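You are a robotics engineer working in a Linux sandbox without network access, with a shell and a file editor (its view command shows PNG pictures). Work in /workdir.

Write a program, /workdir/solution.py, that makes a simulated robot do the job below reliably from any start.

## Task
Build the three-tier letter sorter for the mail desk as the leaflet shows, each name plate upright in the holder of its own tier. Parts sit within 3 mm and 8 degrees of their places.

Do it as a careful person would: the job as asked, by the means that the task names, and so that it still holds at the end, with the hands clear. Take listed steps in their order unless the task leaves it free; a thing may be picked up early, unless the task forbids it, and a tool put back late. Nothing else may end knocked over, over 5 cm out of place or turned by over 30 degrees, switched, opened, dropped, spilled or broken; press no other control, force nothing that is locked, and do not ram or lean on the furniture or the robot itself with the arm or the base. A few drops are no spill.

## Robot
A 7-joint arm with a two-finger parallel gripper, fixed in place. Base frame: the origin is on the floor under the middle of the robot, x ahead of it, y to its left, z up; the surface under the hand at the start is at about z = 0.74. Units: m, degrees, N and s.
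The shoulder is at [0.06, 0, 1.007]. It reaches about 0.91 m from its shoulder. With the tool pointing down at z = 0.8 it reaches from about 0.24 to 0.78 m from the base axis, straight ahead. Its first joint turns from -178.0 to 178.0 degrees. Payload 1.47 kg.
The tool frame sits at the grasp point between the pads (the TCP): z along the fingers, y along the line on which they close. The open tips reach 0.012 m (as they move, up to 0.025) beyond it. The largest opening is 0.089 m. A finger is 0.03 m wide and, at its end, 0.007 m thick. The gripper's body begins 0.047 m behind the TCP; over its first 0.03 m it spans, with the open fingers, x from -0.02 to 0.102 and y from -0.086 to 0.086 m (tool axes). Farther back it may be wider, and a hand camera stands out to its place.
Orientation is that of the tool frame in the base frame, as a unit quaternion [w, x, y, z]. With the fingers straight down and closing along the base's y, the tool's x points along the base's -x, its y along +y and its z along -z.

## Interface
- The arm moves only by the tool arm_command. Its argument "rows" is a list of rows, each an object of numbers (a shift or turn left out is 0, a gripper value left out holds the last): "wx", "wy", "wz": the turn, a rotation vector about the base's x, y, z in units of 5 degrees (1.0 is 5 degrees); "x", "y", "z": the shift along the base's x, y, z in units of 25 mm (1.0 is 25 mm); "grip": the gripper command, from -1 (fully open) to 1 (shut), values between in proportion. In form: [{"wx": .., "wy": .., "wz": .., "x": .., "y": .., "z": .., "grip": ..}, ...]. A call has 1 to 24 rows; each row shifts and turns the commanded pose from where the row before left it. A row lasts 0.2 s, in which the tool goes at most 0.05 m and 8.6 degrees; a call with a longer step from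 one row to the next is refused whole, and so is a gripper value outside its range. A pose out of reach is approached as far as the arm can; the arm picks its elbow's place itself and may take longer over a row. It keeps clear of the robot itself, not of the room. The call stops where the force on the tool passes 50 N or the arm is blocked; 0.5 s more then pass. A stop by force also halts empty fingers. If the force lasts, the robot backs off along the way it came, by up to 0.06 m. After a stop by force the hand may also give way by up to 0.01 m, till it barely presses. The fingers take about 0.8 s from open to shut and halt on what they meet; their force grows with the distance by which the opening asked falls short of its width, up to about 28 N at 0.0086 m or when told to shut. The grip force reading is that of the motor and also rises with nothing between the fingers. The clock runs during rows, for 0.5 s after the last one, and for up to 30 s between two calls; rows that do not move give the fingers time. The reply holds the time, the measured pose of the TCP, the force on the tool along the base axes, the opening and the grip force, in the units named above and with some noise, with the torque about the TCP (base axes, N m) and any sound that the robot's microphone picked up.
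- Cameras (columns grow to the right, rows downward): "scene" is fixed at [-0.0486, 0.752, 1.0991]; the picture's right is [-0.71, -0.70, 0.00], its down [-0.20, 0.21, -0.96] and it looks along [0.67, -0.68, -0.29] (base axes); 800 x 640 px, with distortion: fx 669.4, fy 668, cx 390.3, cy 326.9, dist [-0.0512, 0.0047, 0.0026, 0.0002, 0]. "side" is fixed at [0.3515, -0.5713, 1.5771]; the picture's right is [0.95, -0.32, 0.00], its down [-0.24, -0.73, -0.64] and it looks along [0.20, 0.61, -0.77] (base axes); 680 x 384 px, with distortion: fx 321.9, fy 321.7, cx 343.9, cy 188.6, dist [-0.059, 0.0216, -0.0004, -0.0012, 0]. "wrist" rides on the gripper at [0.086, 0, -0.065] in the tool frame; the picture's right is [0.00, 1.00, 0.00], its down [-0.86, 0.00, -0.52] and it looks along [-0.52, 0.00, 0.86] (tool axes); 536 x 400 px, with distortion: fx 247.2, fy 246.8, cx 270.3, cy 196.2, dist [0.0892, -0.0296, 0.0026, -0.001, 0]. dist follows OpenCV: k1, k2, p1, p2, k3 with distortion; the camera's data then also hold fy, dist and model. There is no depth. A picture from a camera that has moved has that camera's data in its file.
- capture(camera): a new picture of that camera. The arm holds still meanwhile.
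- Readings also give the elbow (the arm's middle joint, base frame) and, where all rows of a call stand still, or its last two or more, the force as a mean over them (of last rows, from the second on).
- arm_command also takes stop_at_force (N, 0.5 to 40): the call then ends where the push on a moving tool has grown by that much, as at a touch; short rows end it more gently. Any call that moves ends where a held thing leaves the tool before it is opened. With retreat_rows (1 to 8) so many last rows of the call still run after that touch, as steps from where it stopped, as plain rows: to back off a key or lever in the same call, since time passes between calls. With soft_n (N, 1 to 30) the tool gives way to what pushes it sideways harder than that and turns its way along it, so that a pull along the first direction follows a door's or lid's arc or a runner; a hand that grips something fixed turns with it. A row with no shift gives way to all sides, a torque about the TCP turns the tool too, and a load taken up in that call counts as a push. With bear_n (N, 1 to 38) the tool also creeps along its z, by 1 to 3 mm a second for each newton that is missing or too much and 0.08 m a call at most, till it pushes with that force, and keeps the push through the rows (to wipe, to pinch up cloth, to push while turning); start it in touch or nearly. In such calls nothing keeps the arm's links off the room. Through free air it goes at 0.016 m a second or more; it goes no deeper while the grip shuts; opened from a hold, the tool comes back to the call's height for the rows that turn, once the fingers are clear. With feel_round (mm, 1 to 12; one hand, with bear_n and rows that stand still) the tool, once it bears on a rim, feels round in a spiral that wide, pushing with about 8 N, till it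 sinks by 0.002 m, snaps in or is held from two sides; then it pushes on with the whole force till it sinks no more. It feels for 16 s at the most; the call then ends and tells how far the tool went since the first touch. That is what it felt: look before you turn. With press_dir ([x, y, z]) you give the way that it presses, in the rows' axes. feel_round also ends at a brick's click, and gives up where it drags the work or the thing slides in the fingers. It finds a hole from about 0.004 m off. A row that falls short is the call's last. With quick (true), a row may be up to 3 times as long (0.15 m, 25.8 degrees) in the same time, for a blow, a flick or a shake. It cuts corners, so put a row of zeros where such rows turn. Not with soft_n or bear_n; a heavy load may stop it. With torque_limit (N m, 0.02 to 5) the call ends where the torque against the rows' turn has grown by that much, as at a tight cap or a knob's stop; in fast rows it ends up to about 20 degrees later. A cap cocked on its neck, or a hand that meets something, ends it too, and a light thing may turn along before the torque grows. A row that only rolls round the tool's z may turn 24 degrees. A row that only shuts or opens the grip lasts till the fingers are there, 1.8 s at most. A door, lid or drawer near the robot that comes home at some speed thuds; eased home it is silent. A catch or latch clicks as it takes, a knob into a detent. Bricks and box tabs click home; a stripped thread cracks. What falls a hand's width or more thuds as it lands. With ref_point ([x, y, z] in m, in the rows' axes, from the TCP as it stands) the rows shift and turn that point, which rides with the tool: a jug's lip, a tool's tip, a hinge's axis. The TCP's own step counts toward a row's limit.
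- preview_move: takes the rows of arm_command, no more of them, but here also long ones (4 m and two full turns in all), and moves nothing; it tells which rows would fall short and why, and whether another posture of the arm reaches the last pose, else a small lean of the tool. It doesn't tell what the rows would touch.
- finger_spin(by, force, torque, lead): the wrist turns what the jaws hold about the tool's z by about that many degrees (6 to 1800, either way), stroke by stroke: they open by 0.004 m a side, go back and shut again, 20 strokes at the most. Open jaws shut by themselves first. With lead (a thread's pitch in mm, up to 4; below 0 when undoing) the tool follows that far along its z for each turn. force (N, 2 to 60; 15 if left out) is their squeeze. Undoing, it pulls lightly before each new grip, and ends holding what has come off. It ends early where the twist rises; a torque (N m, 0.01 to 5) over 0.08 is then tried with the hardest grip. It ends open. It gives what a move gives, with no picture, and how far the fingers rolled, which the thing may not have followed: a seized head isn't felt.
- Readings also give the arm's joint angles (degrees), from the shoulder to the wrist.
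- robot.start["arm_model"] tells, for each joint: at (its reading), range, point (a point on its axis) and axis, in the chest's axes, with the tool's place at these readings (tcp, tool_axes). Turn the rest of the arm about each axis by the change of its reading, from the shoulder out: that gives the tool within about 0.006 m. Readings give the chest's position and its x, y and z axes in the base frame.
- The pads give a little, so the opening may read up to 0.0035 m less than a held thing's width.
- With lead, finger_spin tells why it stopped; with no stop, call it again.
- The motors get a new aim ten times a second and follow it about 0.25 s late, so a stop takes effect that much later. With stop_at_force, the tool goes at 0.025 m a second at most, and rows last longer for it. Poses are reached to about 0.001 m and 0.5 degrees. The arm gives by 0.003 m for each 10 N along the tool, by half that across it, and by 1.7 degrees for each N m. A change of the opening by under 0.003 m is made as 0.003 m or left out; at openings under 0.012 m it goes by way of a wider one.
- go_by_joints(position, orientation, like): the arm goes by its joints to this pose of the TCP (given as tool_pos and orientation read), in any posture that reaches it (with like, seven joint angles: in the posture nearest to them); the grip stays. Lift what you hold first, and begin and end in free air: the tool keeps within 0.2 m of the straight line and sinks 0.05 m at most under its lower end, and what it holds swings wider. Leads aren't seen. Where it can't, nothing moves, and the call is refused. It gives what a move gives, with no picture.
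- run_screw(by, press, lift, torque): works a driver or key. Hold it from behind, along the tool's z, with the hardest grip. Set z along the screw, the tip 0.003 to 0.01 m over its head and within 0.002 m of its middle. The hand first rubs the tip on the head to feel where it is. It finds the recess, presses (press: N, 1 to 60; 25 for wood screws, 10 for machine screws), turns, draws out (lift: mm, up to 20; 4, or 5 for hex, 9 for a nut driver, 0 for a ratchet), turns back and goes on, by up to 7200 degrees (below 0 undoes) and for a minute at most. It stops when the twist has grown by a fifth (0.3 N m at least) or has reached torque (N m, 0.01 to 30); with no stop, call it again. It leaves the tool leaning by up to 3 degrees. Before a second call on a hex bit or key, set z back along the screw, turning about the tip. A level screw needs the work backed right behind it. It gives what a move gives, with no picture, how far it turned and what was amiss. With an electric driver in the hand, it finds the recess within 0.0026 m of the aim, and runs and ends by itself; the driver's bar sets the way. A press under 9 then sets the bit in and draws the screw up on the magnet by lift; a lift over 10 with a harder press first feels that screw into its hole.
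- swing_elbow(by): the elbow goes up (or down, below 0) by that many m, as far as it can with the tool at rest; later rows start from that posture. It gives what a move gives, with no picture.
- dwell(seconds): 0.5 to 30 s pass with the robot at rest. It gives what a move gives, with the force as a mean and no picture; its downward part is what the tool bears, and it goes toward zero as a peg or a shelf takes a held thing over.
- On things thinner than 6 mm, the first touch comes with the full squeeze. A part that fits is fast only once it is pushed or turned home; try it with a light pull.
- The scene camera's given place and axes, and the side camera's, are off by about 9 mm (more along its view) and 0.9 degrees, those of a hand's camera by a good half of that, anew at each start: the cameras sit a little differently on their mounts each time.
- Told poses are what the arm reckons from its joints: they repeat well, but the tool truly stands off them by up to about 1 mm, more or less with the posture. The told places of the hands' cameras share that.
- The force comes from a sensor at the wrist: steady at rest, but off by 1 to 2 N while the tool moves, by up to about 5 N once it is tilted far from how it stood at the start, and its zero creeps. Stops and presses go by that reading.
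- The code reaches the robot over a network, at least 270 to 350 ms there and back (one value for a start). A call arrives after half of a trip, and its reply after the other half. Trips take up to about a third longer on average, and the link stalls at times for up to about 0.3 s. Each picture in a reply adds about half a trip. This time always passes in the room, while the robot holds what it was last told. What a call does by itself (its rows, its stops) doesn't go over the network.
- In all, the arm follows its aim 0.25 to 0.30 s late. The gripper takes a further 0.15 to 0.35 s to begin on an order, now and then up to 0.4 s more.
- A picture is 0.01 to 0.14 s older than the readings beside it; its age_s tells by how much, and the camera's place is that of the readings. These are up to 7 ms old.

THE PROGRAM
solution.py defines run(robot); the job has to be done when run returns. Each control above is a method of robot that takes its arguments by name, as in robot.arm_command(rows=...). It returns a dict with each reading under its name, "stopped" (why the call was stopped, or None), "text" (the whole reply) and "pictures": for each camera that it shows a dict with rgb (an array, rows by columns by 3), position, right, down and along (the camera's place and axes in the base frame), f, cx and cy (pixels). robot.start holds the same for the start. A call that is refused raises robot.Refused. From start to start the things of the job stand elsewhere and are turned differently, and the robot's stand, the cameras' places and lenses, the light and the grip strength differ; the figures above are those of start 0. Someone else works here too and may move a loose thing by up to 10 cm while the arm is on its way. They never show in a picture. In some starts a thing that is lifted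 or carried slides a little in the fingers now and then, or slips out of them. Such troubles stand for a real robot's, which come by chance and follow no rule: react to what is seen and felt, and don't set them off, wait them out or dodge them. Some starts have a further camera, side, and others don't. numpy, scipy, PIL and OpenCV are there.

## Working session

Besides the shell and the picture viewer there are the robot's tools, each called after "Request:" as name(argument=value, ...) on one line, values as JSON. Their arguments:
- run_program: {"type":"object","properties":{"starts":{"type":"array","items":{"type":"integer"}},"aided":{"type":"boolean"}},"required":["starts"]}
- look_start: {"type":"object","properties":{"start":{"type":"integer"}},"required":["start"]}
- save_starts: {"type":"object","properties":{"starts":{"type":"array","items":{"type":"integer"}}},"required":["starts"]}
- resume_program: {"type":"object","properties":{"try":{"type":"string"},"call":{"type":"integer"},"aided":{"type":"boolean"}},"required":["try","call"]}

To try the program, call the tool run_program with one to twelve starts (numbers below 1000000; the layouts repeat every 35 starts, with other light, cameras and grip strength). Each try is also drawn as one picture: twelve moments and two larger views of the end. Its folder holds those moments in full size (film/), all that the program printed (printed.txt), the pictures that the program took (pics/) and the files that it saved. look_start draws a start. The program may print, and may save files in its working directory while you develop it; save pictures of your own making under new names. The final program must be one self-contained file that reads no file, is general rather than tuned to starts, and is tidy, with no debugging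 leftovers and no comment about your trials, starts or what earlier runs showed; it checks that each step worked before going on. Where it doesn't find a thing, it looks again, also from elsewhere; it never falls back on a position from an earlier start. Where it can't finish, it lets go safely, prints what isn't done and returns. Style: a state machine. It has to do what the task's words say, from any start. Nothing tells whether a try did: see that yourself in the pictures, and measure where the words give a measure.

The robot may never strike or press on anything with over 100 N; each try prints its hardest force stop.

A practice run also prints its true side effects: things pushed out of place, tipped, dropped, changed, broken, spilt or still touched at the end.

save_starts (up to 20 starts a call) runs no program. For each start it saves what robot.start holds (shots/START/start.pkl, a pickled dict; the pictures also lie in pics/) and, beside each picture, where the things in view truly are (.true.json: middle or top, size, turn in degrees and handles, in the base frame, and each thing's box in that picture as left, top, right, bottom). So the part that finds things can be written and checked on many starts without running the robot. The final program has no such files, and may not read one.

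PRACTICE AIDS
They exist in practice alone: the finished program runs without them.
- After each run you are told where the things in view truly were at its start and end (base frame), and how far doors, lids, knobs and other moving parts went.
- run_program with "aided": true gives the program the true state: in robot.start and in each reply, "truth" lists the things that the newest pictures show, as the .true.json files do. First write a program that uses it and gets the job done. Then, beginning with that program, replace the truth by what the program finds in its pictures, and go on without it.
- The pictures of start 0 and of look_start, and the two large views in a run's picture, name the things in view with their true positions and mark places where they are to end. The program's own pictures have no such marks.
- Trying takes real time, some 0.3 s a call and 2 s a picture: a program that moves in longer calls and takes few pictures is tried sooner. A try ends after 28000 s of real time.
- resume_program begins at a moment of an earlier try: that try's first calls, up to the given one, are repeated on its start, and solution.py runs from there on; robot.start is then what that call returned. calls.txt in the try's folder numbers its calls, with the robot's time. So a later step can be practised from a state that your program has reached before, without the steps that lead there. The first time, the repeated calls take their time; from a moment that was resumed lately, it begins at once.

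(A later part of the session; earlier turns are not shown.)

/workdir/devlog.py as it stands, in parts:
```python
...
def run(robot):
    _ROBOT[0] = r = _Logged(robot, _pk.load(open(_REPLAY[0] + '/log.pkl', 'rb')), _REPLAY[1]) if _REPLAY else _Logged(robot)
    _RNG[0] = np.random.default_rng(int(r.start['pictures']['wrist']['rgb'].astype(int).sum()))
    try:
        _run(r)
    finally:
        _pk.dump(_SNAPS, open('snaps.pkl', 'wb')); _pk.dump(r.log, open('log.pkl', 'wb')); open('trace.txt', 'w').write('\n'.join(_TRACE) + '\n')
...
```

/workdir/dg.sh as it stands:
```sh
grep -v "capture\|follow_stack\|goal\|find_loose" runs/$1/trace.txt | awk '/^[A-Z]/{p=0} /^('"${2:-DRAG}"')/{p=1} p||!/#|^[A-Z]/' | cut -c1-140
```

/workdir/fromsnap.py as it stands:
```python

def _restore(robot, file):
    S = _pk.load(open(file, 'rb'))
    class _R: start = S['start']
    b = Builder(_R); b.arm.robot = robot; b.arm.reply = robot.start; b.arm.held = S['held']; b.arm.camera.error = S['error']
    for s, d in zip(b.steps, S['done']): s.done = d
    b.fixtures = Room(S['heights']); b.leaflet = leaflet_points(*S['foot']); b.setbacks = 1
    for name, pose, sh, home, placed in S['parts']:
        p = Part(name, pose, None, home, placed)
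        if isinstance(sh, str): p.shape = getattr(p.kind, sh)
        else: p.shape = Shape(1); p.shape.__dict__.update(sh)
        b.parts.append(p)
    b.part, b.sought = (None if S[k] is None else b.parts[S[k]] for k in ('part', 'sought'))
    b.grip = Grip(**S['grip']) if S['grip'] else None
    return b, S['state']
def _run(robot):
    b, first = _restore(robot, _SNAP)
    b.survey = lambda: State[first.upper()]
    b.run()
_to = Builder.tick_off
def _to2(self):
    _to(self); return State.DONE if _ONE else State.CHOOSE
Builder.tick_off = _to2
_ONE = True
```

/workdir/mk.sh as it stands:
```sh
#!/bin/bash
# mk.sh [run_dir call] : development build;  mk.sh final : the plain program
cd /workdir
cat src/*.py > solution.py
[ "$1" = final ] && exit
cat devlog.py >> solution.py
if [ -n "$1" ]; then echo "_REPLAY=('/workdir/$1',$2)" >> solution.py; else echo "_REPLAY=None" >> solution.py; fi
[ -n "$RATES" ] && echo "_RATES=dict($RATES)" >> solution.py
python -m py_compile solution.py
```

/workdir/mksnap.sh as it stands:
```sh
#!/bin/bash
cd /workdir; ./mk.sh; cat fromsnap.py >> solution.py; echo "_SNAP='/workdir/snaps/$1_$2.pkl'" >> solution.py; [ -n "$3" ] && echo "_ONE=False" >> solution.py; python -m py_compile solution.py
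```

```bash
cd /workdir && sed -i "s/_RNG\[0\] = np.random.default_rng(int(r.start\['pictures'\]\['wrist'\]\['rgb'\].astype(int).sum()))/_RNG[0] = np.random.default_rng(int(r.start['pictures']['wrist']['rgb'].astype(int).sum()) if 'wrist' in r.start['pictures'] else 0)/" devlog.py && ./mksnap.sh 040_start188 270
```

```text
(no output)
```

Request:
resume_program(try="040_start188", call=270, aided=true)

```text
start 188: the program ran to its end; ended at 1070 s after 82 calls; force stops 0; side effects: none; picture: runs/042_start188/film.png
truly, at the start (base frame, m): black letter tier middle [0.351, 0.177, 0.76], turned 93.0 degrees; blue letter tier middle [0.427, 0.414, 0.768], turned -90.0 degrees; tier riser middle [0.355, 0.588, 0.786], turned -90.0 degrees; tier riser middle [0.41, 0.588, 0.786], turned -90.0 degrees; tier riser middle [0.465, 0.588, 0.786], turned -90.0 degrees; tier riser middle [0.52, 0.588, 0.786], turned -90.0 degrees; carrying hoop middle [0.258, 0.41, 0.781], turned 0.0 degrees; red name plate middle [0.258, 0.578, 0.763], turned -90.0 degrees; yellow name plate middle [0.303, 0.578, 0.763], turned -90.0 degrees; white letter tier middle [0.405, -0.074, 0.768], turned 2.0 degrees; tier riser middle [0.355, -0.248, 0.786], turned -90.0 degrees; tier riser middle [0.41, -0.248, 0.786], turned -90.0 degrees; tier riser middle [0.465, -0.248, 0.786], turned -90.0 degrees; tier riser middle [0.52, -0.248, 0.786], turned -90.0 degrees; carrying hoop middle [0.258, -0.07, 0.781], turned 0.0 degrees; green name plate middle [0.275, -0.238, 0.763], turned -90.0 degrees
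truly, at the end (base frame, m): black letter tier middle [0.349, 0.18, 0.76], turned 95.0 degrees; blue letter tier middle [0.349, 0.18, 0.84], turned 95.0 degrees; tier riser middle [0.267, 0.079, 0.8], turned -87.0 degrees; tier riser middle [0.251, 0.266, 0.8], turned -27.0 degrees; tier riser middle [0.436, 0.093, 0.8], turned -146.0 degrees; tier riser middle [0.42, 0.281, 0.8], turned 129.0 degrees; carrying hoop middle [0.258, 0.41, 0.781], turned 0.0 degrees; red name plate middle [0.469, 0.19, 0.759], turned -85.0 degrees; yellow name plate middle [0.469, 0.19, 0.839], turned -85.0 degrees; white letter tier middle [0.405, -0.074, 0.768], turned 2.0 degrees; tier riser middle [0.267, 0.079, 0.88], turned -26.0 degrees; tier riser middle [0.252, 0.266, 0.88], turned 5.0 degrees; tier riser middle [0.436, 0.094, 0.88], turned -55.0 degrees; tier riser middle [0.421, 0.281, 0.88], turned 1.0 degrees; carrying hoop middle [0.258, -0.07, 0.781], turned 0.0 degrees; green name plate middle [0.275, -0.238, 0.763], turned -90.0 degrees
Setback: the riser lay too close to something to be gripped.
Setback: the riser lay too close to something to be gripped.
Setback: the riser lay too close to something to be gripped.
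Setback: the riser has to be taken afresh.
```

```bash
cd /workdir && bash dg.sh 042_start188 'DRAG|GRASP|SET_DOWN' | cut -c1-150 | head -70; grep "follow_stack\|refit" runs/042_start188/trace.txt | cut -c1-120
```

```text
    found ('[602.9 152.  747.5]', '[ 0.2 -1.   0. ]', -76)
    stroke cost 4390 vs grip 4985 start [588.9 158.9 779.2] -166 way [-18.2  41.2   0. ] part [602.9 152.  747.5] [ 0.2 -1.   0. ]
DRAG riser onto the blue tier [after call 6]
  #7 arm_c 16 t 802.6 [587.9 158.5 828.6] F [0.8, 0.2, 0.7] w 0.0 j3 7.6 
  #8 arm_c 24 t 808.4 [589.3 159.  782.4] F [0.8, 0.0, 0.7] w 0.0 j3 9.2 
  #9 arm_c 18 t 811.5 [589.7 159.2 778.5] F [0.5, 0.0, 1.0] w 0.0 j3 9.2 stopped in row 11: the force on the tool changed by as much as was 
  #10 arm_c 23 t 817.0 [571.8 199.7 778.5] F [1.9, -1.4, 3.9] w 0.0 j3 10.3 
  #11 arm_c 6 t 819.2 [571.3 199.9 826.6] F [0.9, 0.3, 0.4] w 0.0 j3 11.7 
!! the riser lay too close to something to be gripped
    found ('[583.3 192.4 747.3]', '[ 0.2 -1.   0. ]', -77)
    stroke cost 1096 vs grip 2009 start [569.4 199.5 779.1] -167 way [-17.2  41.6   0. ] part [583.3 192.4 747.3] [ 0.2 -1.   0. ]
DRAG riser onto the blue tier [after call 18]
  #19 arm_c 15 t 856.8 [570.  199.5 828.8] F [0.7, 0.0, 1.0] w 0.0 j3 18.2 
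  #20 arm_c 24 t 862.7 [569.2 200.4 782.2] F [0.9, 0.1, 0.9] w 0.0 j3 16.9 
  #21 arm_c 18 t 865.5 [569.7 200.4 778.6] F [1.2, -0.1, 1.4] w 0.0 j3 16.9 stopped in row 10: the force on the tool changed by as much as w
  #22 arm_c 23 t 871.1 [555.5 240.7 778.7] F [4.6, -1.5, 3.3] w 0.0 j3 18.0 
  #23 arm_c 6 t 873.3 [553.5 241.2 826.4] F [0.3, -0.1, 0.6] w 0.0 j3 19.9 
!! the riser lay too close to something to be gripped
    found ('[573.1 223.8 747.8]', '[ 0.2 -1.   0. ]', -76)
    stroke cost 342 vs grip 1202 start [567.9 245.2 779.5] 104 way [-18.   41.3   0. ] part [573.1 223.8 747.8] [ 0.2 -1.   0. ]
DRAG riser onto the blue tier [after call 30]
  #31 arm_c 10 t 911.4 [567.5 245.6 829.6] F [0.4, 0.1, 0.9] w 0.0 j3 10.2 
  #32 arm_c 24 t 917.2 [568.2 244.4 781.6] F [0.8, 0.2, 0.8] w 0.0 j3 9.7 
  #33 arm_c 18 t 920.1 [568.7 244.5 778.6] F [0.2, 0.4, 1.4] w 0.0 j3 9.6 stopped in row 9: the force on the tool changed by as much as was 
  #34 arm_c 23 t 925.6 [550.9 286.4 778.3] F [1.7, -1.0, 3.8] w 0.0 j3 10.3 
  #35 arm_c 6 t 927.8 [550.5 286.2 826.2] F [0.6, 0.1, 0.6] w 0.0 j3 11.5 
!! the riser lay too close to something to be gripped
    found ('[556.8 266.2 747.6]', '[-0.2  1.   0. ]', -77)
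GRASP riser onto the blue tier [after call 43]
    grip riser ready False w 0.015 cost 172 269 lean 25 part [556.8 266.2 747.6] [-0.2  1.   0. ]
  #44 arm_c 24 t 965.7 [552.3 269.  772. ] F [0.7, -0.3, -0.2] w 26.2 j3 4.9 
  #45 arm_c 18 t 968.6 [552.8 269.2 768.5] F [0.7, -0.2, 0.6] w 26.2 j3 4.9 stopped in row 10: the force on the tool changed by as much as w
  #46 arm_c 2 t 970.0 [553.4 269.7 768.7] F [1.0, -0.1, 0.2] w 26.2 j3 4.7 
  #47 arm_c 1 t 971.6 [553.1 269.8 768.9] F [0.8, 0.0, 0.2] w 14.7 j3 4.7 
  #48 arm_c 4 t 973.3 [552.5 270.  794. ] F [0.7, -0.3, -0.5] w 14.7 j3 5.2 
SET_DOWN riser onto the blue tier [after call 48]
  #49 arm_c 21 t 979.1 [322.8 179.9 883.6] F [1.3, -0.2, 0.6] w 14.7 j3 1.3 
  #50 arm_c 16 t 982.3 [321.7 180.5 853.1] F [1.2, -0.3, 1.3] w 14.7 j3 1.8 stopped in row 12: the force on the tool changed by as much as w
  #51 arm_c 1 t 983.5 [321.7 180.5 853.1] F [1.2, -0.2, 0.9] w 14.7 j3 1.8 
  #52 arm_c 1 t 985.0 [321.7 180.5 853.1] F [1.3, 0.0, 0.9] w 26.9 j3 1.8 
  #53 arm_c 4 t 986.8 [321.2 180.8 903.9] F [1.1, 0.1, 0.7] w 26.9 j3 1.8 
  #54 dwell 0 t 988.7 [321.1 180.8 903.7] F [1.1, 0.2, 0.5] w 26.9 j3 1.8 
!! the riser has to be taken afresh
    found ('[317.2 179.1 832. ]', '[-1. -0.  0.]', -178)
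GRASP riser onto the blue tier [after call 63]
    grip riser ready True w 0.015 cost 0 19 lean 52 part [317.2 179.1 831.8] [-1. -0.  0.]
  #64 arm_c 24 t 1029.4 [333.7 178.9 854.1] F [1.6, -0.2, 0.5] w 27.3 j3 -16.2 
  #65 arm_c 18 t 1032.3 [334.2 179.2 851. ] F [1.4, 0.1, 1.4] w 27.3 j3 -16.1 stopped in row 10: the force on the tool changed by as much as
  #66 arm_c 3 t 1033.9 [332.2 179.4 850.9] F [1.7, 0.2, 1.1] w 27.3 j3 -16.0 
  #67 arm_c 2 t 1035.3 [334.1 179.1 850.9] F [1.8, -0.3, 1.0] w 27.3 j3 -16.0 
  #68 arm_c 1 t 1037.0 [334.  179.3 851.2] F [1.6, 0.1, 2.0] w 14.7 j3 -16.0 
  #69 arm_c 4 t 1038.8 [333.9 179.  876.4] F [1.4, 0.0, 0.5] w 14.7 j3 -15.9 
    measure_hold n=73 s=0.70 d [-0.9 -0.1 -0.1 -0.4  0.   0. ] at [420.1 279.9 918.9] 125.1
    refit n=581 s=0.74 d [-0.4 -0.2 -0.3  0.   0.  -0. ] at [343.9 179.8 820. ] -175.2
    verify n=83 s=0.81 d [ 0.1  0.3  0.1 -0.7  0.9 -0. ] at [420.6 280.4 880. ] -175.2
    follow_stack n=1645 s=0.75 d [ 0.1 -0.1 -0.   0.  -0.1  0.2] at [347.2 177.7 820.3] -176.6
    follow_stack n=1886 s=0.74 d [ 3.6 -2.1  0.   0.1 -0.1  1.4] at [343.5 179.6 820.3] -175.2
    refit n=581 s=0.74 d [-0.4 -0.2 -0.3  0.   0.  -0. ] at [343.9 179.8 820. ] -175.2
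```

```bash
cd /workdir && cat src/a_head.py src/b_shapes.py
```

```text
"""Builds the three-tier letter sorter in the leaflet's order.

Every part is found by matching its edge model to pictures of the wrist camera.
A state machine (class Builder, at the end) does the work:

    at first        SURVEY > TAKE_STOCK > CALIBRATE
    for each part   CHOOSE > INSPECT > GRASP > AIM > INSERT > RELEASE > VERIFY > TICK_OFF
    on trouble      PROBE (it does not go in), LOST (it slipped out), SEARCH (it is not
                    where it should be), DRAG (it lies too close to something to be gripped),
                    SET_DOWN (it needs a better grip)
    at last         FINISH, or GIVE_UP

Lengths are in metres, angles in degrees and poses are 4x4 matrices in the base frame.
"""
import contextlib
import copy
import functools
import itertools
from dataclasses import dataclass, replace
from enum import Enum, auto

import cv2
import numpy as np
from scipy.spatial.transform import Rotation

MM = 0.001
TABLE_Z = 0.74
BOARD_Z = TABLE_Z + 8 * MM
X, Y, Z = np.eye(3)


# ---------------------------------------------------------------- poses

def twist(vector):
    """Pose(s) from a shift and a rotation vector in radians."""
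    vector = np.asarray(vector, float)
    result = np.zeros(vector.shape[:-1] + (4, 4))
    result[..., :3, :3] = Rotation.from_rotvec(vector[..., 3:]).as_matrix()
    result[..., :3, 3] = vector[..., :3]
    result[..., 3, 3] = 1
    return result


def untwist(pose):
    return np.r_[pose[:3, 3], Rotation.from_matrix(pose[:3, :3]).as_rotvec()]


def shift(x=0.0, y=0.0, z=0.0):
    return twist([x, y, z, 0, 0, 0])


def turn(x=0.0, y=0.0, z=0.0):
    return twist(np.r_[0, 0, 0, np.radians([x, y, z])])


def inv(pose):
    return np.linalg.inv(pose)


def apply(pose, points):
    return np.asarray(points) @ pose[:3, :3].T + pose[:3, 3]


def unit(vectors):
    return vectors / np.maximum(np.linalg.norm(vectors, axis=-1, keepdims=True), 1e-12)


def gap(pose, other):
    return np.linalg.norm(pose[:3, 3] - other[:3, 3])


def gap_across(point, other):
    """The distance between two points as seen from above."""
    return np.linalg.norm(point[:2] - other[:2])


def wrap(angle):
    return (angle + 180) % 360 - 180


def heading(vector):
    return np.degrees(np.arctan2(vector[1], vector[0]))


def yaw_of(pose):
    """Heading of a pose's x axis, read from its y axis so that a pitch does not matter."""
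    return wrap(heading(pose[:3, 1]) + (-90 if pose[2, 2] > 0 else 90))


def lean_of(pose):
    """Angle between a pose's z axis and the vertical."""
    return np.degrees(np.arccos(min(1.0, abs(pose[2, 2]))))


def is_upright(pose):
    return pose[2, 2] > 0.9


def level(pose):
    return shift(*pose[:3, 3]) @ turn(z=yaw_of(pose))


def plumb(pose):
    """The pose made exactly level if it is nearly so."""
    return level(pose) if is_upright(pose) and lean_of(pose) < 3 else pose


def square_to(vector, axis):
    """The direction nearest to `vector` that stands at right angles to `axis`."""
    return unit(vector - (vector @ axis) * axis)


def frame_at(origin, y, z):
    """The frame with that y axis whose z axis lies nearest to `z`."""
    pose, x = shift(*origin), unit(np.cross(y, z))
    pose[:3, :3] = np.c_[x, unit(y), np.cross(x, unit(y))]
    return pose


def hand_pose(position, yaw, pitch=0.0):
    """Fingers down, the camera toward `yaw`, the tips swung that way by `pitch`."""
    return shift(*position) @ turn(z=yaw) @ turn(x=180) @ turn(y=pitch)


def span(reach, step):
    count = int(round(reach / step))
    return np.arange(-count, count + 1) * step


def grid(x=(0,), y=(0,), z=(0,), rx=(0,), ry=(0,), rz=(0,)):
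    """All combinations of the given shifts and turns, as twist vectors."""
    axes = [x, y, z, np.radians(rx), np.radians(ry), np.radians(rz)]
    return np.stack(np.meshgrid(*axes, indexing="ij"), -1).reshape(-1, 6).astype(float)


def spread(x, y, z, rx, ry, rz):
    """Expected errors of a pose, given in millimetres and degrees."""
    return np.r_[np.array([x, y, z]) * MM, np.radians([rx, ry, rz])]


# ---------------------------------------------------------------- shapes

class Shape:
    """Sharp edges, round rods and convex solids of a thing.  It is built in millimetres."""
    FACES = 14

    def __init__(self, step, grain=3):
        self.step, self.grain = step, grain
        self.points, self.tangents = np.zeros((0, 3)), np.zeros((0, 3))
        self.rod_points, self.rod_tangents = np.zeros((0, 3)), np.zeros((0, 3))
        self.rod_radii = np.zeros(0)
        self.solids = np.zeros((0, self.FACES, 4))
        self.hull = np.zeros((0, 3))

    def _along(self, start, end, step):
        start, end = np.array(start, float), np.array(end, float)
        count = max(1, int(round(np.linalg.norm(end - start) / (step or self.step))))
        share = (np.arange(count)[:, None] + 0.5) / count
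        return (start + share * (end - start)) * MM, np.tile(unit(end - start), (count, 1))

    def _edge(self, points, tangents):
        self.points = np.vstack([self.points, points])
        self.tangents = np.vstack([self.tangents, tangents])

    def line(self, start, end, step=None):
        self._edge(*self._along(start, end, step))

    def ring(self, centre, radius, count):
        angle = (np.arange(count) + 0.5) * 2 * np.pi / count
        outward = np.c_[np.cos(angle), np.sin(angle), np.zeros(count)]
        self._edge((centre + radius * outward) * MM, np.cross([0, 0, 1], outward))

    def _solid(self, normals, offsets):
        planes = np.c_[normals, np.asarray(offsets) * MM]
        planes = planes[np.minimum(np.arange(self.FACES), len(planes) - 1)]
        self.solids = np.concatenate([self.solids, planes[None]])

    def block(self, corner, opposite, cut=None):
        """A box, optionally cut by a plane given as (outward normal, point)."""
        low, high = np.minimum(corner, opposite), np.maximum(corner, opposite)
        normals, offsets = np.vstack([np.eye(3), -np.eye(3)]), np.r_[high, -low]
        points = grid(*(np.linspace(a, b, int((b - a) // self.grain) + 2) for a, b in zip(low, high)))[:, :3]
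        if cut:
            normal = unit(np.array(cut[0], float))
            normals, offsets = np.vstack([normals, normal]), np.r_[offsets, normal @ cut[1]]
            points = points[points @ normal <= offsets[-1] + 1e-6]
        self._solid(normals, offsets)
        self.hull = np.vstack([self.hull, points * MM])

    def rod(self, start, end, radius, step=None):
        points, tangents = self._along(start, end, step)
        self.rod_points = np.vstack([self.rod_points, points])
        self.rod_tangents = np.vstack([self.rod_tangents, tangents])
        self.rod_radii = np.r_[self.rod_radii, np.full(len(points), radius * MM)]
        axis = tangents[0]
        across = unit(np.cross(axis, np.eye(3)[np.argmin(abs(axis))]))
        angle = np.arange(12)[:, None] * np.pi / 6
        sides = np.cos(angle) * across + np.sin(angle) * np.cross(axis, across)
        self._solid(np.vstack([sides, axis, -axis]),
                    np.r_[sides @ start + 0.96 * radius, axis @ end, -axis @ start])
        stations = np.linspace(start, end, int(np.linalg.norm(np.subtract(end, start)) // self.grain) + 2)
        rings = np.vstack([radius * sides, radius / 2 * sides[::2]])
        self.hull = np.vstack([self.hull, (stations[:, None] + rings).reshape(-1, 3) * MM])

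    def joined(self, other, pose):
        """A new shape: this one together with another that stands at `pose`."""
        both, axes = Shape(self.step), pose[:3, :3].T
        for name in ("points", "rod_points", "hull"):
            setattr(both, name, np.vstack([getattr(self, name), apply(pose, getattr(other, name))]))
        for name in ("tangents", "rod_tangents"):
            setattr(both, name, np.vstack([getattr(self, name), getattr(other, name) @ axes]))
        both.rod_radii = np.r_[self.rod_radii, other.rod_radii]
        normals = other.solids[..., :3] @ axes
        both.solids = np.concatenate([self.solids, np.dstack([normals, other.solids[..., 3] + normals @ pose[:3, 3]])])
        return both

    def gleaming(self):
        """How it looks when it lies down: polished rods mirror the ground but for a bright band."""
        shape = copy.copy(self)
        shape.rod_radii = 0.72 * self.rod_radii
        shape.solids = self.solids[:0]
        return shape

    def sketch(self, count):
        """A few marks for rough matching: point, direction, offset from a rod's axis, and weight."""
        rows = np.vstack([np.c_[self.points, self.tangents, np.zeros(len(self.points))]]
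                         + [np.c_[self.rod_points, self.rod_tangents, side * self.rod_radii] for side in (1, -1)])
        return np.c_[rows[np.linspace(0, len(rows) - 1, count).astype(int)], np.ones(count)]

    def outline(self, eye):
        """Points and directions of all edges and rod contours, as seen from `eye`."""
        sight = eye - self.rod_points
        sight -= (sight * self.rod_tangents).sum(1, keepdims=True) * self.rod_tangents
        sine = np.minimum(self.rod_radii / np.maximum(np.linalg.norm(sight, axis=1), 1e-9), 1)[:, None]
        centre = self.rod_points + unit(sight) * sine * self.rod_radii[:, None]
        aside = unit(np.cross(sight, self.rod_tangents)) * np.sqrt(1 - sine ** 2) * self.rod_radii[:, None]
        return (np.vstack([self.points, centre + aside, centre - aside]),
                np.vstack([self.tangents, self.rod_tangents, self.rod_tangents]))

    def hides(self, eye, points):
        """Which of the points lie behind or within this shape."""
        room = self.solids[..., 3] - 0.2 * MM - self.solids[..., :3] @ eye
        rate = ((points - eye) @ self.solids[..., :3].reshape(-1, 3).T).reshape(len(points), *room.shape)
        crossing = room / np.where(rate == 0, 1e-12, rate)
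        enter = np.where(rate < 0, crossing, 0).max(2, initial=0)
        leave = np.where(rate >= 0, crossing, 1).min(2, initial=1)
        return (enter < leave).any(1)


FLOOR_Z = 4 * MM
BOSSES = [(x, y) for x in (85, -85) for y in (94, -94)]


def tray_shape():
    """Origin under the middle of the floor; the name plate's holder lies toward -x."""
    shape = Shape(step=8)
    for side in (1, -1):
        for y in (86 * side, 83 * side):
            shape.line((-100, y, 40), (120, y, 40))
            shape.line((-120, y, 14), (-100, y, 40))
        shape.line((-120, 86 * side, 0), (120, 86 * side, 0), 16)
        shape.line((-117, 83 * side, 4.3), (117, 83 * side, 4.3), 16)
        shape.line((120, 86 * side, 0), (120, 86 * side, 40))
        shape.line((-120, 86 * side, 0), (-120, 86 * side, 14))
        shape.line((-130.4, 34 * side, 13), (-120, 34 * side, 13), 4)
        shape.line((-130.4, 34 * side, 0), (-130.4, 34 * side, 13), 4)
        shape.line((-127, 30.6 * side, 12.6), (-123.4, 30.6 * side, 12.6), 2)
        shape.block((-120, 83 * side, 0), (120, 86 * side, 40), cut=((-26, 0, 20), (-100, 0, 40)))
    for x, z, step in ((120, 40, 8), (117, 40, 8), (120, 0, 16), (117, 4.3, 16),
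                       (-120, 14, 8), (-117, 14, 8), (-120, 0, 8), (-117, 4.3, 16)):
        shape.line((x, -85, z), (x, 85, z), step)
    for x, z in ((-130.4, 0), (-130.4, 13), (-127.1, 12.6), (-123.3, 12.6)):
        shape.line((x, -31, z), (x, 31, z), 5)
    for x, y in BOSSES:
        shape.ring((x, y, 39.8), 9.5, 16)
        shape.ring((x, y, 39.2), 4.0, 12)
        shape.rod((x, y, 0), (x, y, 39), 9.5)
    shape.block((-120, -86, 0), (120, 86, 4))
    shape.block((117, -86, 0), (120, 86, 40))
    shape.block((-120, -86, 0), (-117, 86, 14))
    shape.block((-130.4, -34, 0), (-120, 34, 12.6))
    return shape


def tray_sketch():
    """The rim and the floor's border."""
    shape = Shape(step=16)
    for side in (1, -1):
        shape.line((-100, 84.5 * side, 40), (120, 84.5 * side, 40))
        shape.line((-120, 84.5 * side, 14), (-100, 84.5 * side, 40))
        shape.line((-118, 84.5 * side, 2), (118, 84.5 * side, 2), 40)
    for x, z, step in ((118.5, 40, 16), (-118.5, 14, 16), (118.5, 2, 40)):
        shape.line((x, -85, z), (x, 85, z), step)
    return shape.sketch(len(shape.points))


def add_sleeve(shape, x, top):
    """The wooden sleeve in which a pin stands on the kit's board."""
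    shape.rod((x, 0, top - 18), (x, 0, top), 9.5)
    shape.ring((x, 0, top - 18), 9.5, 16)
    shape.ring((x, 0, top), 9.5, 16)


def riser_shape(sleeved=False):
    """Origin in the middle, z along the pins."""
    shape = Shape(step=4)
    shape.rod((0, 0, -20), (0, 0, 20), 7.5)
    for end in (1, -1):
        shape.rod((0, 0, 20 * end), (0, 0, 34 * end), 4)
        shape.ring((0, 0, 20 * end), 7.5, 20)
        shape.ring((0, 0, 20 * end), 4, 10)
        shape.ring((0, 0, 34 * end), 4, 12)
        shape.ring((0, 0, 36 * end), 2.5, 8)
    if sleeved:
        add_sleeve(shape, 0, -20)
    return shape


def lying_riser_shape():
    """The bright band along a riser that lies down, and its shoulders and ends."""
    shape = Shape(step=4)
    shape.rod((0, 0, -20), (0, 0, 20), 5.4)
    for end in (1, -1):
        shape.rod((0, 0, 20 * end), (0, 0, 35 * end), 2.9)
        shape.ring((0, 0, 20 * end), 6.5, 12)
        shape.ring((0, 0, 35.5 * end), 2.8, 8)
    return shape


def riser_sketch():
    """Marks of negative weight ask for an edge across the riser, or for none along it."""
    marks = ([(z, 5.4, 1) for z in (3.3, 10, 16.7)] + [(z, 2.9, 1) for z in (23.3, 28, 32.7)]
             + [(36, 0, -1), (20, 4.5, -1), (28, 6.5, -1), (42, 3, -1)])
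    return np.array([(0, 0, end * z * MM, 0, 0, 1, side * offset * MM, weight)
                     for z, offset, weight in marks for end in (1, -1) for side in (1, -1)])


def add_leg(shape, x, sleeved):
    shape.rod((x, 0, 20), (x, 0, 39), 4)
    shape.rod((x, 0, 16), (x, 0, 20), 7.5)
    shape.rod((x, 0, 0), (x, 0, 16), 4)
    shape.ring((x, 0, 20), 7.5, 20)
    shape.ring((x, 0, 16), 7.5, 12)
    if sleeved:
        add_sleeve(shape, x, 16)
    return shape


def hoop_shape(sleeved=False):
    """Origin midway between the tips of the legs, x along the bar."""
    shape = Shape(step=5)
    shape.rod((-65, 0, 59), (65, 0, 59), 4, 8)
    for side in (1, -1):
        bend = [(side * (65 + 20 * np.sin(a)), 0, 39 + 20 * np.cos(a)) for a in np.linspace(0, np.pi / 2, 7)]
        for start, end in zip(bend, bend[1:]):
            shape.rod(start, end, 4)
        add_leg(shape, 85 * side, sleeved)
    return shape


def board_points(hoop, outward):
    """Points all over a board of the kit, which reaches back and `outward` from the hoop that stands in it."""
    along, across = (axis * np.sign(axis @ way) for axis, way in zip(hoop[:3, :2].T, (outward, X)))
    places = grid(np.arange(-105, 205, 1.4), np.arange(-20, 304, 1.4))[:, :2] * MM
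    return places @ np.array([along, across]) * (1, 1, 0) + (*hoop[:2, 3], BOARD_Z)


def leaflet_points(foot, middle):
    """Points all over the leaflet, which leans back from the line x = `foot` or from a little behind it."""
    x, y = grid(np.arange(0, 0.25, 1.9 * MM), span(0.28, 1.9 * MM))[:, :2].T
    return np.c_[foot + x, middle + y, TABLE_Z + np.minimum(2.2 * x, 0.25)]


def plate_shape(exposed_from=-15):
    """Origin in the middle, x along the lettering and z up it."""
    shape = Shape(step=4)
    for a in (1, -1):
        for z in (15, -15) if exposed_from == -15 else (15,):
            shape.line((-30, 1.5 * a, z), (30, 1.5 * a, z))
            shape.line((30 * a, -0.9, z), (30 * a, 0.9, z), 0.45)
        for b in (1, -1):
            shape.line((30 * a, 1.5 * b, exposed_from), (30 * a, 1.5 * b, 15), 3)
    shape.block((-30, -1.5, -15), (30, 1.5, 15))
    return shape


def tip_reach(opening):
    """How far the fingertips stand out beyond the TCP; the fingers swing on 55 mm links."""
    return np.sqrt((55 * MM) ** 2 - (opening / 2 - 9 * MM) ** 2) - 30 * MM


@functools.lru_cache(maxsize=None)
def hand_shape(opening, with_body=True):
    """The gripper in the tool frame."""
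    shape = Shape(step=8, grain=12 if with_body else 4)
    tip, inner = tip_reach(opening) / MM, opening / 2 / MM
    for side in (1, -1):
        shape.block((-16, side * (inner - 0.5), tip + 0.8), (16, side * (inner + 8), tip - 22))
        shape.block((-16, side * (inner - 0.5), tip - 18), (16, side * (inner + 15), tip - 42))
        shape.block((-19, side * (inner + 3), tip - 38), (19, side * (inner + 27), tip - 55))
        shape.block((-19, side * (inner + 3), tip - 50), (19, side * (inner + 42), tip - 75))
    if with_body:
        shape.block((-24, -55, -47), (24, 55, -75))
        shape.block((-36, -55, -75), (36, 55, -110))
        shape.block((-45, -50, -110), (45, 50, -200))
        shape.block((24, -25, -47), (102, 25, -90))
        shape.block((-36, -18, -73), (-58, 18, -110))
    return shape


def fingertips(opening):
    """Points all over the ends of the fingers, in the tool frame."""
    inner = opening / 2
    return grid(span(15 * MM, 3 * MM), np.outer((1, -1), inner + np.array([0, 3.5, 7]) * MM).ravel(),
                (tip_reach(opening),))[:, :3]


TRAY, RISER, HOOP, PLATE = tray_shape(), riser_shape(), hoop_shape(), plate_shape()
STORED_RISER, STORED_HOOP = riser_shape(sleeved=True), hoop_shape(sleeved=True)
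STORED_LEG = add_leg(Shape(step=5), 0, sleeved=True)
STANDING_PLATE = plate_shape(exposed_from=-4)
```

```bash
cd /workdir && cat src/c_vision.py src/d_find.py
```

```text
# ---------------------------------------------------------------- pictures

def told_pose(picture):
    left, _, right = np.linalg.svd(np.array([picture["right"], picture["down"], picture["along"]], float).T)
    pose = shift(*picture["position"])
    pose[:3, :3] = left @ right
    return pose


def tool_pose(reply):
    w, x, y, z = reply["orientation"]
    return twist(np.r_[reply["tool_pos"], Rotation.from_quat([x, y, z, w]).as_rotvec()])


def sample(image, pixels, method=cv2.INTER_LINEAR):
    """Values of an image at a two-dimensional array of pixel positions."""
    return cv2.remap(image, pixels.astype(np.float32), None, method, borderMode=cv2.BORDER_CONSTANT)


def thin_edges(image, valid):
    """Edges one pixel wide; the two channels hold strength times the doubled direction."""
    gx, gy = (cv2.Sobel(image, cv2.CV_32F, *order, scale=1 / 8) for order in ((1, 0), (0, 1)))
    cos2, sin2 = (gx * gx - gy * gy).sum(2), (2 * gx * gy).sum(2)
    power = np.hypot(cos2, sin2) + 1e-6
    angle = 0.5 * np.arctan2(sin2, cos2)
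    here = np.dstack(np.meshgrid(np.arange(image.shape[1]), np.arange(image.shape[0])))
    across = np.dstack([np.cos(angle), np.sin(angle)])
    crest = (power >= sample(power, here + across)) & (power >= sample(power, here - across))
    return (np.dstack([cos2, sin2]) * (crest * valid / (power + 25))[..., None]).astype(np.float32)


def widen(edges, blur):
    return cv2.GaussianBlur(edges, (0, 0), blur) * np.float32(blur * np.sqrt(2 * np.pi))


def doubled(directions):
    x, y = directions[..., 0], directions[..., 1]
    return np.stack([x * x - y * y, 2 * x * y], -1)


class HandCamera:
    """The wrist camera's lens, its told mount on the tool and the measured error of that."""

    def __init__(self, start):
        picture = start["pictures"]["wrist"]
        self.mount = inv(tool_pose(start)) @ told_pose(picture)
        self.error = np.eye(4)
        self.focal = float(picture["f"])
        self.centre = np.array([picture["cx"], picture["cy"]], float)
        height, width = picture["rgb"].shape[:2]
        lens = np.array([[self.focal, 0, self.centre[0]],
                         [0, picture.get("fy", self.focal), self.centre[1]], [0, 0, 1]])
        self.pinhole = lens.copy()
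        self.pinhole[1, 1] = self.focal
        self.lookup, _ = cv2.initUndistortRectifyMap(
            lens, np.array(picture.get("dist", np.zeros(5)), float), None, self.pinhole, (width, height), cv2.CV_32FC2)
        self.valid = ((self.lookup > 3) & (self.lookup < (width - 4, height - 4))).all(2).astype(np.float32)


class View:
    """One picture of the wrist camera, freed of distortion."""

    def __init__(self, camera, picture, readings):
        self.camera = camera
        self.tool = told_pose(picture) @ inv(camera.mount)
        self.tool[:3, 3] = readings["tool_pos"]
        self.fingers = hand_shape(readings["grip_width"], with_body=False)
        smooth = cv2.GaussianBlur(np.asarray(picture["rgb"], np.float32), (0, 0), 0.55)
        self.image = cv2.remap(smooth, camera.lookup, None, cv2.INTER_CUBIC, borderMode=cv2.BORDER_REPLICATE)
        self._edges = {}

    @property
    def pose(self):
        return self.tool @ self.camera.mount @ self.camera.error

    def edges(self, blur):
        if blur not in self._edges:
            self._edges[blur] = (widen(self.edges(0), blur) if blur
                                 else thin_edges(cv2.GaussianBlur(self.image, (0, 0), 0.5), self.camera.valid))
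        return self._edges[blur]

    def strange_edges(self, known):
        """The thin edges that none of the known (shape, pose) things accounts for."""
        edges = self.edges(0)
        expected = np.zeros_like(edges)
        for shape, pose in known:
            points, normals = self.outline(shape, pose)
            for pixel, normal in zip(self.pixels(apply(inv(self.pose) @ pose, points)), normals):
                ends = np.int32(pixel + 0.5 + np.outer((1, -1), normal[::-1] * (-1, 1)) * shape.step).tolist()
                cv2.line(expected, *ends, doubled(normal).tolist(), 3)
        return edges * ((edges * expected).sum(2) < 0.7 * np.linalg.norm(edges, axis=2))[..., None]

    def pixels(self, local):
        """Where points given in the camera's frame appear."""
        return local[..., :2] / np.maximum(local[..., 2:], 0.01) * self.camera.focal + self.camera.centre

    def shows(self, points, screens=()):
        """Which points are in the picture and hidden by neither the fingers nor the (shape, pose) screens."""
        local = apply(inv(self.pose), points)
        shown = local[:, 2] > 0.02
        if shown.any():
            shown &= sample(self.camera.valid, self.pixels(local)[None])[0] > 0.99
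        for shape, pose in [(self.fingers, self.tool), *screens]:
            back = inv(pose)
            shown[shown] = ~shape.hides(apply(back, self.pose[:3, 3]), apply(back, points[shown]))
        return shown

    def colours(self, points):
        return sample(self.image, self.pixels(apply(inv(self.pose), points))[None])[0]

    def outline(self, shape, pose, screens=()):
        """The visible edge points of a shape (in its own frame) and their normals in the picture."""
        points, tangents = shape.outline(apply(inv(pose), self.pose[:3, 3]))
        shown = self.shows(apply(pose, points), [(shape, pose), *screens])
        points, tangents, to_camera = points[shown], tangents[shown], inv(self.pose) @ pose
        along = unit(self.pixels(apply(to_camera, points + 1e-4 * tangents)) - self.pixels(apply(to_camera, points)))
        return points, along[:, ::-1] * (-1, 1)

    def nearest_edges(self, pixels, normals, reach):
        """Offset along each normal to the likeliest edge, and a weight from 0 to 1 for it."""
        steps = span(2 * reach + 1.5, 0.5)
        rays = pixels[:, None] + steps[:, None] * normals[:, None]
        sideways = normals[:, None, ::-1] * (-1.2, 1.2)
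        profile = sum(sample(self.image, rays + k * sideways, cv2.INTER_CUBIC) for k in (-1, 0, 1)) / 3
        slope, steps = np.linalg.norm(profile[:, 2:] - profile[:, :-2], axis=2), steps[2:-2]
        before, middle, after = slope[:, :-2], slope[:, 1:-1], slope[:, 2:]
        strength = np.where((middle > before) & (middle >= after), middle ** 2 / (middle ** 2 + 36), 0)
        best = np.arange(len(pixels)), (strength * np.exp(-0.5 * (steps / reach) ** 2)).argmax(1)
        bend = np.minimum(before[best] - 2 * middle[best] + after[best], -1e-6)
        return steps[best[1]] + np.clip(0.25 * (before[best] - after[best]) / bend, -0.5, 0.5), strength[best]

    def from_above(self, height, corner, size, cell):
        """The picture laid onto a level plane, and where that is covered."""
        plane = np.array([[cell, 0, corner[0]], [0, cell, corner[1]], [0, 0, height], [0, 0, 1]])
        warp = self.camera.pinhole @ inv(self.pose)[:3] @ plane
        flags = cv2.INTER_LINEAR | cv2.WARP_INVERSE_MAP
        image, valid = (cv2.warpPerspective(layer, warp, size, flags=flags)
                        for layer in (self.image, self.camera.valid))
        depth = warp[2, 0] * np.arange(size[0]) + warp[2, 1] * np.arange(size[1])[:, None] + warp[2, 2]
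        return image, cv2.erode(valid * (depth > 0), np.ones((3, 3)))


# ---------------------------------------------------------------- fitting shapes to pictures

class Match:
    """A shape's visible edge points in one view, each paired with an edge of the picture."""

    def __init__(self, view, shape, pose, screens, reach):
        self.view = view
        self.points, self.normals = view.outline(shape, pose, screens)
        self.targets, self.weights = np.zeros((0, 2)), np.zeros(0)
        if len(self.points):
            pixels = view.pixels(apply(inv(view.pose) @ pose, self.points))
            offsets, self.weights = view.nearest_edges(pixels, self.normals, reach)
            self.targets = pixels + offsets[:, None] * self.normals

    def equations(self, pose, frame, tolerance):
        """Misses in pixels, their robust weights, and their slopes against twists of `frame` and the camera."""
        to_camera = inv(self.view.pose) @ pose
        local = apply(to_camera, self.points)
        misses = ((self.view.pixels(local) - self.targets) * self.normals).sum(1)
        pull = np.c_[self.normals, -(self.normals * local[:, :2]).sum(1) / local[:, 2]]
        pull *= self.view.camera.focal / local[:, 2:]
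        inner = pull @ (to_camera @ frame)[:3, :3]
        return (misses, self.weights / (1 + (misses / tolerance) ** 2),
                np.c_[inner, np.cross(apply(inv(frame), self.points), inner)], -np.c_[pull, np.cross(local, pull)])


@dataclass
class Fit:
    pose: np.ndarray
    support: float
    count: int


def scan(views, shape, pose, twists, screens=(), blur=1.2, frame=np.eye(4)):
    """How well the pictures' edges agree with the shape after each twist of `frame` (0 to 1)."""
    moves = frame @ twist(twists) @ inv(frame)
    total, count = np.zeros(len(twists)), 0
    for view in views:
        points, normals = view.outline(shape, pose, screens)
        if len(points):
            poses = (inv(view.pose) @ pose @ moves).astype(np.float32)
            local = points.astype(np.float32) @ poses[:, :3, :3].transpose(0, 2, 1) + poses[:, None, :3, 3]
            total += np.clip((sample(view.edges(blur), view.pixels(local)) * doubled(normals)).sum(2), -0.2, 1).sum(1)
            count += len(points)
    return total / max(count, 0.4 * len(views) * (len(shape.points) + 2 * len(shape.rod_points)))


def fit(views, shape, expected, errors, screens=(), start=None, frame=np.eye(4), reaches=(2.5, 1.6, 1.1)):
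    """Refines a pose by its edges.  `errors` tells how far it may stray from `expected`, in `frame`."""
    pose = expected if start is None else start
    for reach in reaches:
        matches = [Match(view, shape, pose, screens, reach) for view in views]
        for _ in range(4):
            normal = np.diag(errors ** -2.0)
            right = normal @ untwist(inv(expected @ frame) @ pose @ frame)
            for match in matches:
                misses, weights, slopes, _ = match.equations(pose, frame, 0.45 * reach)
                normal = normal + 2 * (slopes.T * weights) @ slopes
                right = right + 2 * (slopes.T * weights) @ misses
            pose = pose @ frame @ twist(-np.linalg.solve(normal, right)) @ inv(frame)
    weights = np.concatenate([match.equations(pose, frame, 1.0)[1] for match in matches])
    return Fit(pose, weights.sum() / max(len(weights), 1), len(weights))


def locate(views, shape, guess, errors, twists, screens=(), blur=1.2, frame=np.eye(4)):
    """Refines a guess, or the best place of a scan round it where that fits clearly better."""
    best = twists[scan(views, shape, guess, twists, screens, blur, frame).argmax()]
    near, far = (fit(views, shape, start, errors, screens, frame=frame)
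                 for start in (guess, guess @ frame @ twist(best) @ inv(frame)))
    return far if far.support > near.support + 0.04 else near


def calibrate(camera, sightings, poses):
    """Solves for the camera's mounting error and returns the trays' poses.

    `sightings` holds (tray's colour, view, tray's pose in the camera's frame); `poses` the rough poses.
    """
    names = list(poses)
    errors = np.concatenate([spread(5, 5, 5, 1, 1, 1)] + [spread(50, 50, 1, 0.02, 0.02, 20)] * len(names))
    expected, poses = dict(poses), dict(poses)
    matches = [(name, Match(view, TRAY, view.pose @ seen, (), 1.1)) for name, view, seen in sightings]
    for tolerance in (20, 10, 5, 3, 2, 1.5, 1, 1):
        normal = np.diag(errors ** -2.0)
        right = normal @ np.concatenate([untwist(camera.error)]
                                        + [untwist(inv(expected[name]) @ poses[name]) for name in names])
        for name, match in matches:
            misses, weights, of_tray, of_camera = match.equations(poses[name], np.eye(4), tolerance)
            slopes = np.c_[of_camera, of_tray]
            at = np.r_[0:6, np.arange(6) + 6 * (1 + names.index(name))]
            normal[np.ix_(at, at)] += 0.2 * (slopes.T * weights) @ slopes
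            right[at] += 0.2 * (slopes.T * weights) @ misses
        steps = twist(-np.linalg.solve(normal, right).reshape(-1, 6))
        camera.error = camera.error @ steps[0]
        poses = {name: poses[name] @ step for name, step in zip(names, steps[1:])}
    return poses


# ---------------------------------------------------------------- finding things

FLAT = spread(6, 6, 6, 0.7, 0.7, 4)
UPRIGHT = spread(3, 3, 0.5, 0.2, 0.2, 0.01)
FLOOR_POINTS = grid(x=span(0.09, 0.015), y=span(0.06, 0.015), z=(FLOOR_Z,))[:, :3]
WALL_POINTS = np.vstack([grid(x=span(0.09, 0.01), y=(-0.0828, 0.0828), z=(0.022,)),
                         grid(x=(0.1168,), y=span(0.07, 0.01), z=(0.022,))])[:, :3]
PLATE_FACE = grid(x=span(0.026, 0.0065), z=(0.001, 0.007, 0.013))[:, :3]


def peaks(scores, radius, count):
    """Indices of the highest local maxima of a two-dimensional array."""
    tops = np.argwhere((scores == cv2.dilate(scores, np.ones((2 * radius + 1,) * 2))) & (scores > 0))
    return tops[np.argsort(-scores[tuple(tops.T)])[:count]]


def distinct(fits, least_count, least_support=0.63, apart=0.03):
    """The convincing fits, one for each place, the best first."""
    kept = []
    for result in sorted(fits, key=lambda result: -result.support):
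        if (result.support > least_support and result.count > least_count
                and all(gap(result.pose, other.pose) > apart for other in kept)):
            kept.append(result)
    return kept


def match_from_above(view, points, tangents, height, centre, reach, cell, yaws, count):
    """Level poses at which an outline in the plane `height` agrees best with the picture."""
    half = int(np.linalg.norm(points[:, :2], axis=1).max() / cell) + 2
    size = 2 * (int(reach / cell) + half) + 1
    corner = np.asarray(centre[:2]) - cell * (size // 2)
    edges = widen(thin_edges(*view.from_above(height, corner, (size, size), cell)), 1.2)
    scores = []
    for yaw in yaws:
        template = np.zeros((2 * half + 1, 2 * half + 1, 2), np.float32)
        columns, rows = np.round(apply(turn(z=yaw), points)[:, :2] / cell).astype(int).T + half
        np.add.at(template, (rows, columns), -doubled(apply(turn(z=yaw), tangents)))
        scores.append(cv2.matchTemplate(edges, template, cv2.TM_CCORR))
    scores = np.array(scores)
    return [shift(*(corner + cell * (np.array([column, row]) + half)), height)
            @ turn(z=yaws[scores[:, row, column].argmax()]) for row, column in peaks(scores.max(0), 3, count)]


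def median_colour(view, shape, pose, points):
    points = apply(pose, points)
    points = points[view.shows(points, [(shape, pose)])]
    return np.median(view.colours(points), axis=0) + 1 if len(points) >= 8 else None


def tray_colour(view, pose):
    """Judged by the walls, which unlike the floor catch no glare."""
    floor, walls = (median_colour(view, TRAY, pose, points) for points in (FLOOR_POINTS, WALL_POINTS))
    if floor is None or walls is None or floor[1] > 1.12 * floor[::2].mean() or floor[0] > 1.45 * floor[2]:
        return None
    if walls[2] > 1.5 * walls[0] and floor[2] > 1.15 * floor[0] and walls[2] > 1.2 * walls[1] + 3:
        return "blue"
    return "white" if walls.mean() > 0.4 * np.percentile(view.image[::4, ::4].mean(2), 97) else "black"


def find_trays(view, centre, reach):
    """The best fit for each colour of tray whose middle lies within `reach` of `centre`."""
    rim = TRAY.points[:, 2] > 38 * MM
    guesses = []
    for height in (TABLE_Z + 0.028, TABLE_Z + 0.05):
        places = match_from_above(view, TRAY.points[rim], TRAY.tangents[rim], height, centre, reach,
                                  2.5 * MM, np.arange(0, 360, 3.0), 24)
        guesses += [guess for guess in (place @ shift(z=-0.04) for place in places) if tray_colour(view, guess)][:8]
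    offsets = grid(span(0.006, 0.002), span(0.006, 0.002), span(0.012, 0.004), rz=span(2, 2))
    fits = [locate([view], TRAY, guess @ turn(z=flip), FLAT, offsets) for guess in guesses for flip in (0, 180)]
    fits = distinct(fits, 200, least_support=0.55, apart=0.16)
    return {colour: result for result in fits[::-1] if (colour := tray_colour(view, result.pose))}


def find_posts(views, shape, height, centre, reach, screens, count):
    """Likely places of an upright, round shape, the best first."""
    tile, cell = 21, 2.5 * MM
    middles = span(reach, tile * cell)
    offsets = (np.arange(tile) - tile // 2) * cell
    scores = np.block([[scan(views, shape, shift(centre[0] + x, centre[1] + y, height), grid(offsets, offsets),
                             screens).reshape(tile, tile) for y in middles] for x in middles])
    origin = np.asarray(centre[:2]) + middles[0] + offsets[0]
    return [shift(*(origin + cell * index), height) for index in peaks(scores.astype(np.float32), 6, count)]


def tint(colours, name):
    """How clearly (0 to 1) colours are those of steel, or of the plate or tier of that name."""
    red, green, blue = np.moveaxis(np.log(np.maximum(colours, 0) + 12), -1, 0)
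    margins = {"red": (red - green - 0.4, 0.45 - abs(green - blue)),
               "yellow": (green - blue - 0.55, 0.45 - abs(red - green - 0.25)),
               "green": (green - red - 0.08, green - blue - 0.35),
               "blue": (blue - red - 0.2, blue - green - 0.08),
               "white": (0.33 - abs(red - blue), 0.2 - abs(green - (red + blue) / 2), green - np.log(110)),
               "black": (0.33 - abs(red - blue), 0.2 - abs(green - (red + blue) / 2), np.log(120) - green),
               "steel": (0.33 - abs(red - blue), 0.2 - abs(green - (red + blue) / 2))}[name]
    return np.clip(np.min(margins, axis=0) / 0.15, 0, 1)


def tint_at(views, name, points):
    """Mean tint over the views at an array of points."""
    return np.mean([tint(sample(view.image, view.pixels(apply(inv(view.pose), points))), name) for view in views], 0)


def find_risers(views, centre, reach, screens):
    """Poses of the risers that stand in sleeves."""
    places = find_posts(views, STORED_RISER, BOARD_Z + 38 * MM, centre, reach, screens, 14)
    return distinct([fit(views, STORED_RISER, pose, UPRIGHT, screens) for pose in places], 90, 0.52)


def find_hoops(views, centre, reach, screens):
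    """Poses of the hoops that stand in sleeves; one visible leg is enough."""
    results = []
    for leg in find_posts(views, STORED_LEG, BOARD_Z + 2 * MM, centre, reach, screens, 16):
        swings, options = grid(rz=span(9, 1)), []
        for yaw in range(0, 360, 18):
            guess = leg @ turn(z=yaw) @ shift(x=0.085)
            scores = scan(views, STORED_HOOP, guess, swings, screens, frame=shift(x=-0.085))
            options.append((scores.max(), leg @ turn(z=yaw) @ twist(swings[scores.argmax()]) @ shift(x=0.085)))
        results.append(fit(views, STORED_HOOP, max(options, key=lambda option: option[0])[1],
                           spread(3, 3, 0.5, 0.5, 0.1, 2), screens))
    return distinct(results, 150, 0.57)


def find_plates(views, centre, reach, screens, colour):
    """Poses of the plates of that colour that stand upright on a board."""
    cell, height = 3 * MM, BOARD_Z + 15 * MM
    steps = span(reach, cell)
    places = grid(centre[0] + steps, centre[1] + steps, (height + 8 * MM,))[:, :3].reshape(len(steps), -1, 3)
    votes = cv2.GaussianBlur(tint_at(views, colour, places).astype(np.float32) ** 2, (0, 0), 2.5)
    offsets = grid(span(0.021, 0.0015), span(0.009, 0.0015), rz=(-3, 0, 3))
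    results = []
    for i, j in peaks(votes, 8, 12):
        options = []
        for yaw in range(0, 180, 9):
            guess = shift(*places[i, j, :2], height) @ turn(z=yaw)
            poses = guess @ twist(offsets)
            faces = PLATE_FACE @ poses[:, :3, :3].transpose(0, 2, 1) + poses[:, None, :3, 3]
            scores = tint_at(views, colour, faces).mean(1) * scan(views, STANDING_PLATE, guess, offsets, screens)
            options.append((scores.max(), poses[scores.argmax()]))
        result = fit(views, STANDING_PLATE, max(options, key=lambda option: option[0])[1],
                     spread(2, 2, 0.5, 1, 0.2, 3), screens)
        if tint_at(views, colour, apply(result.pose, PLATE_FACE)[None]).mean() > 0.3:
            results.append(result)
    return distinct(results, 70)
```

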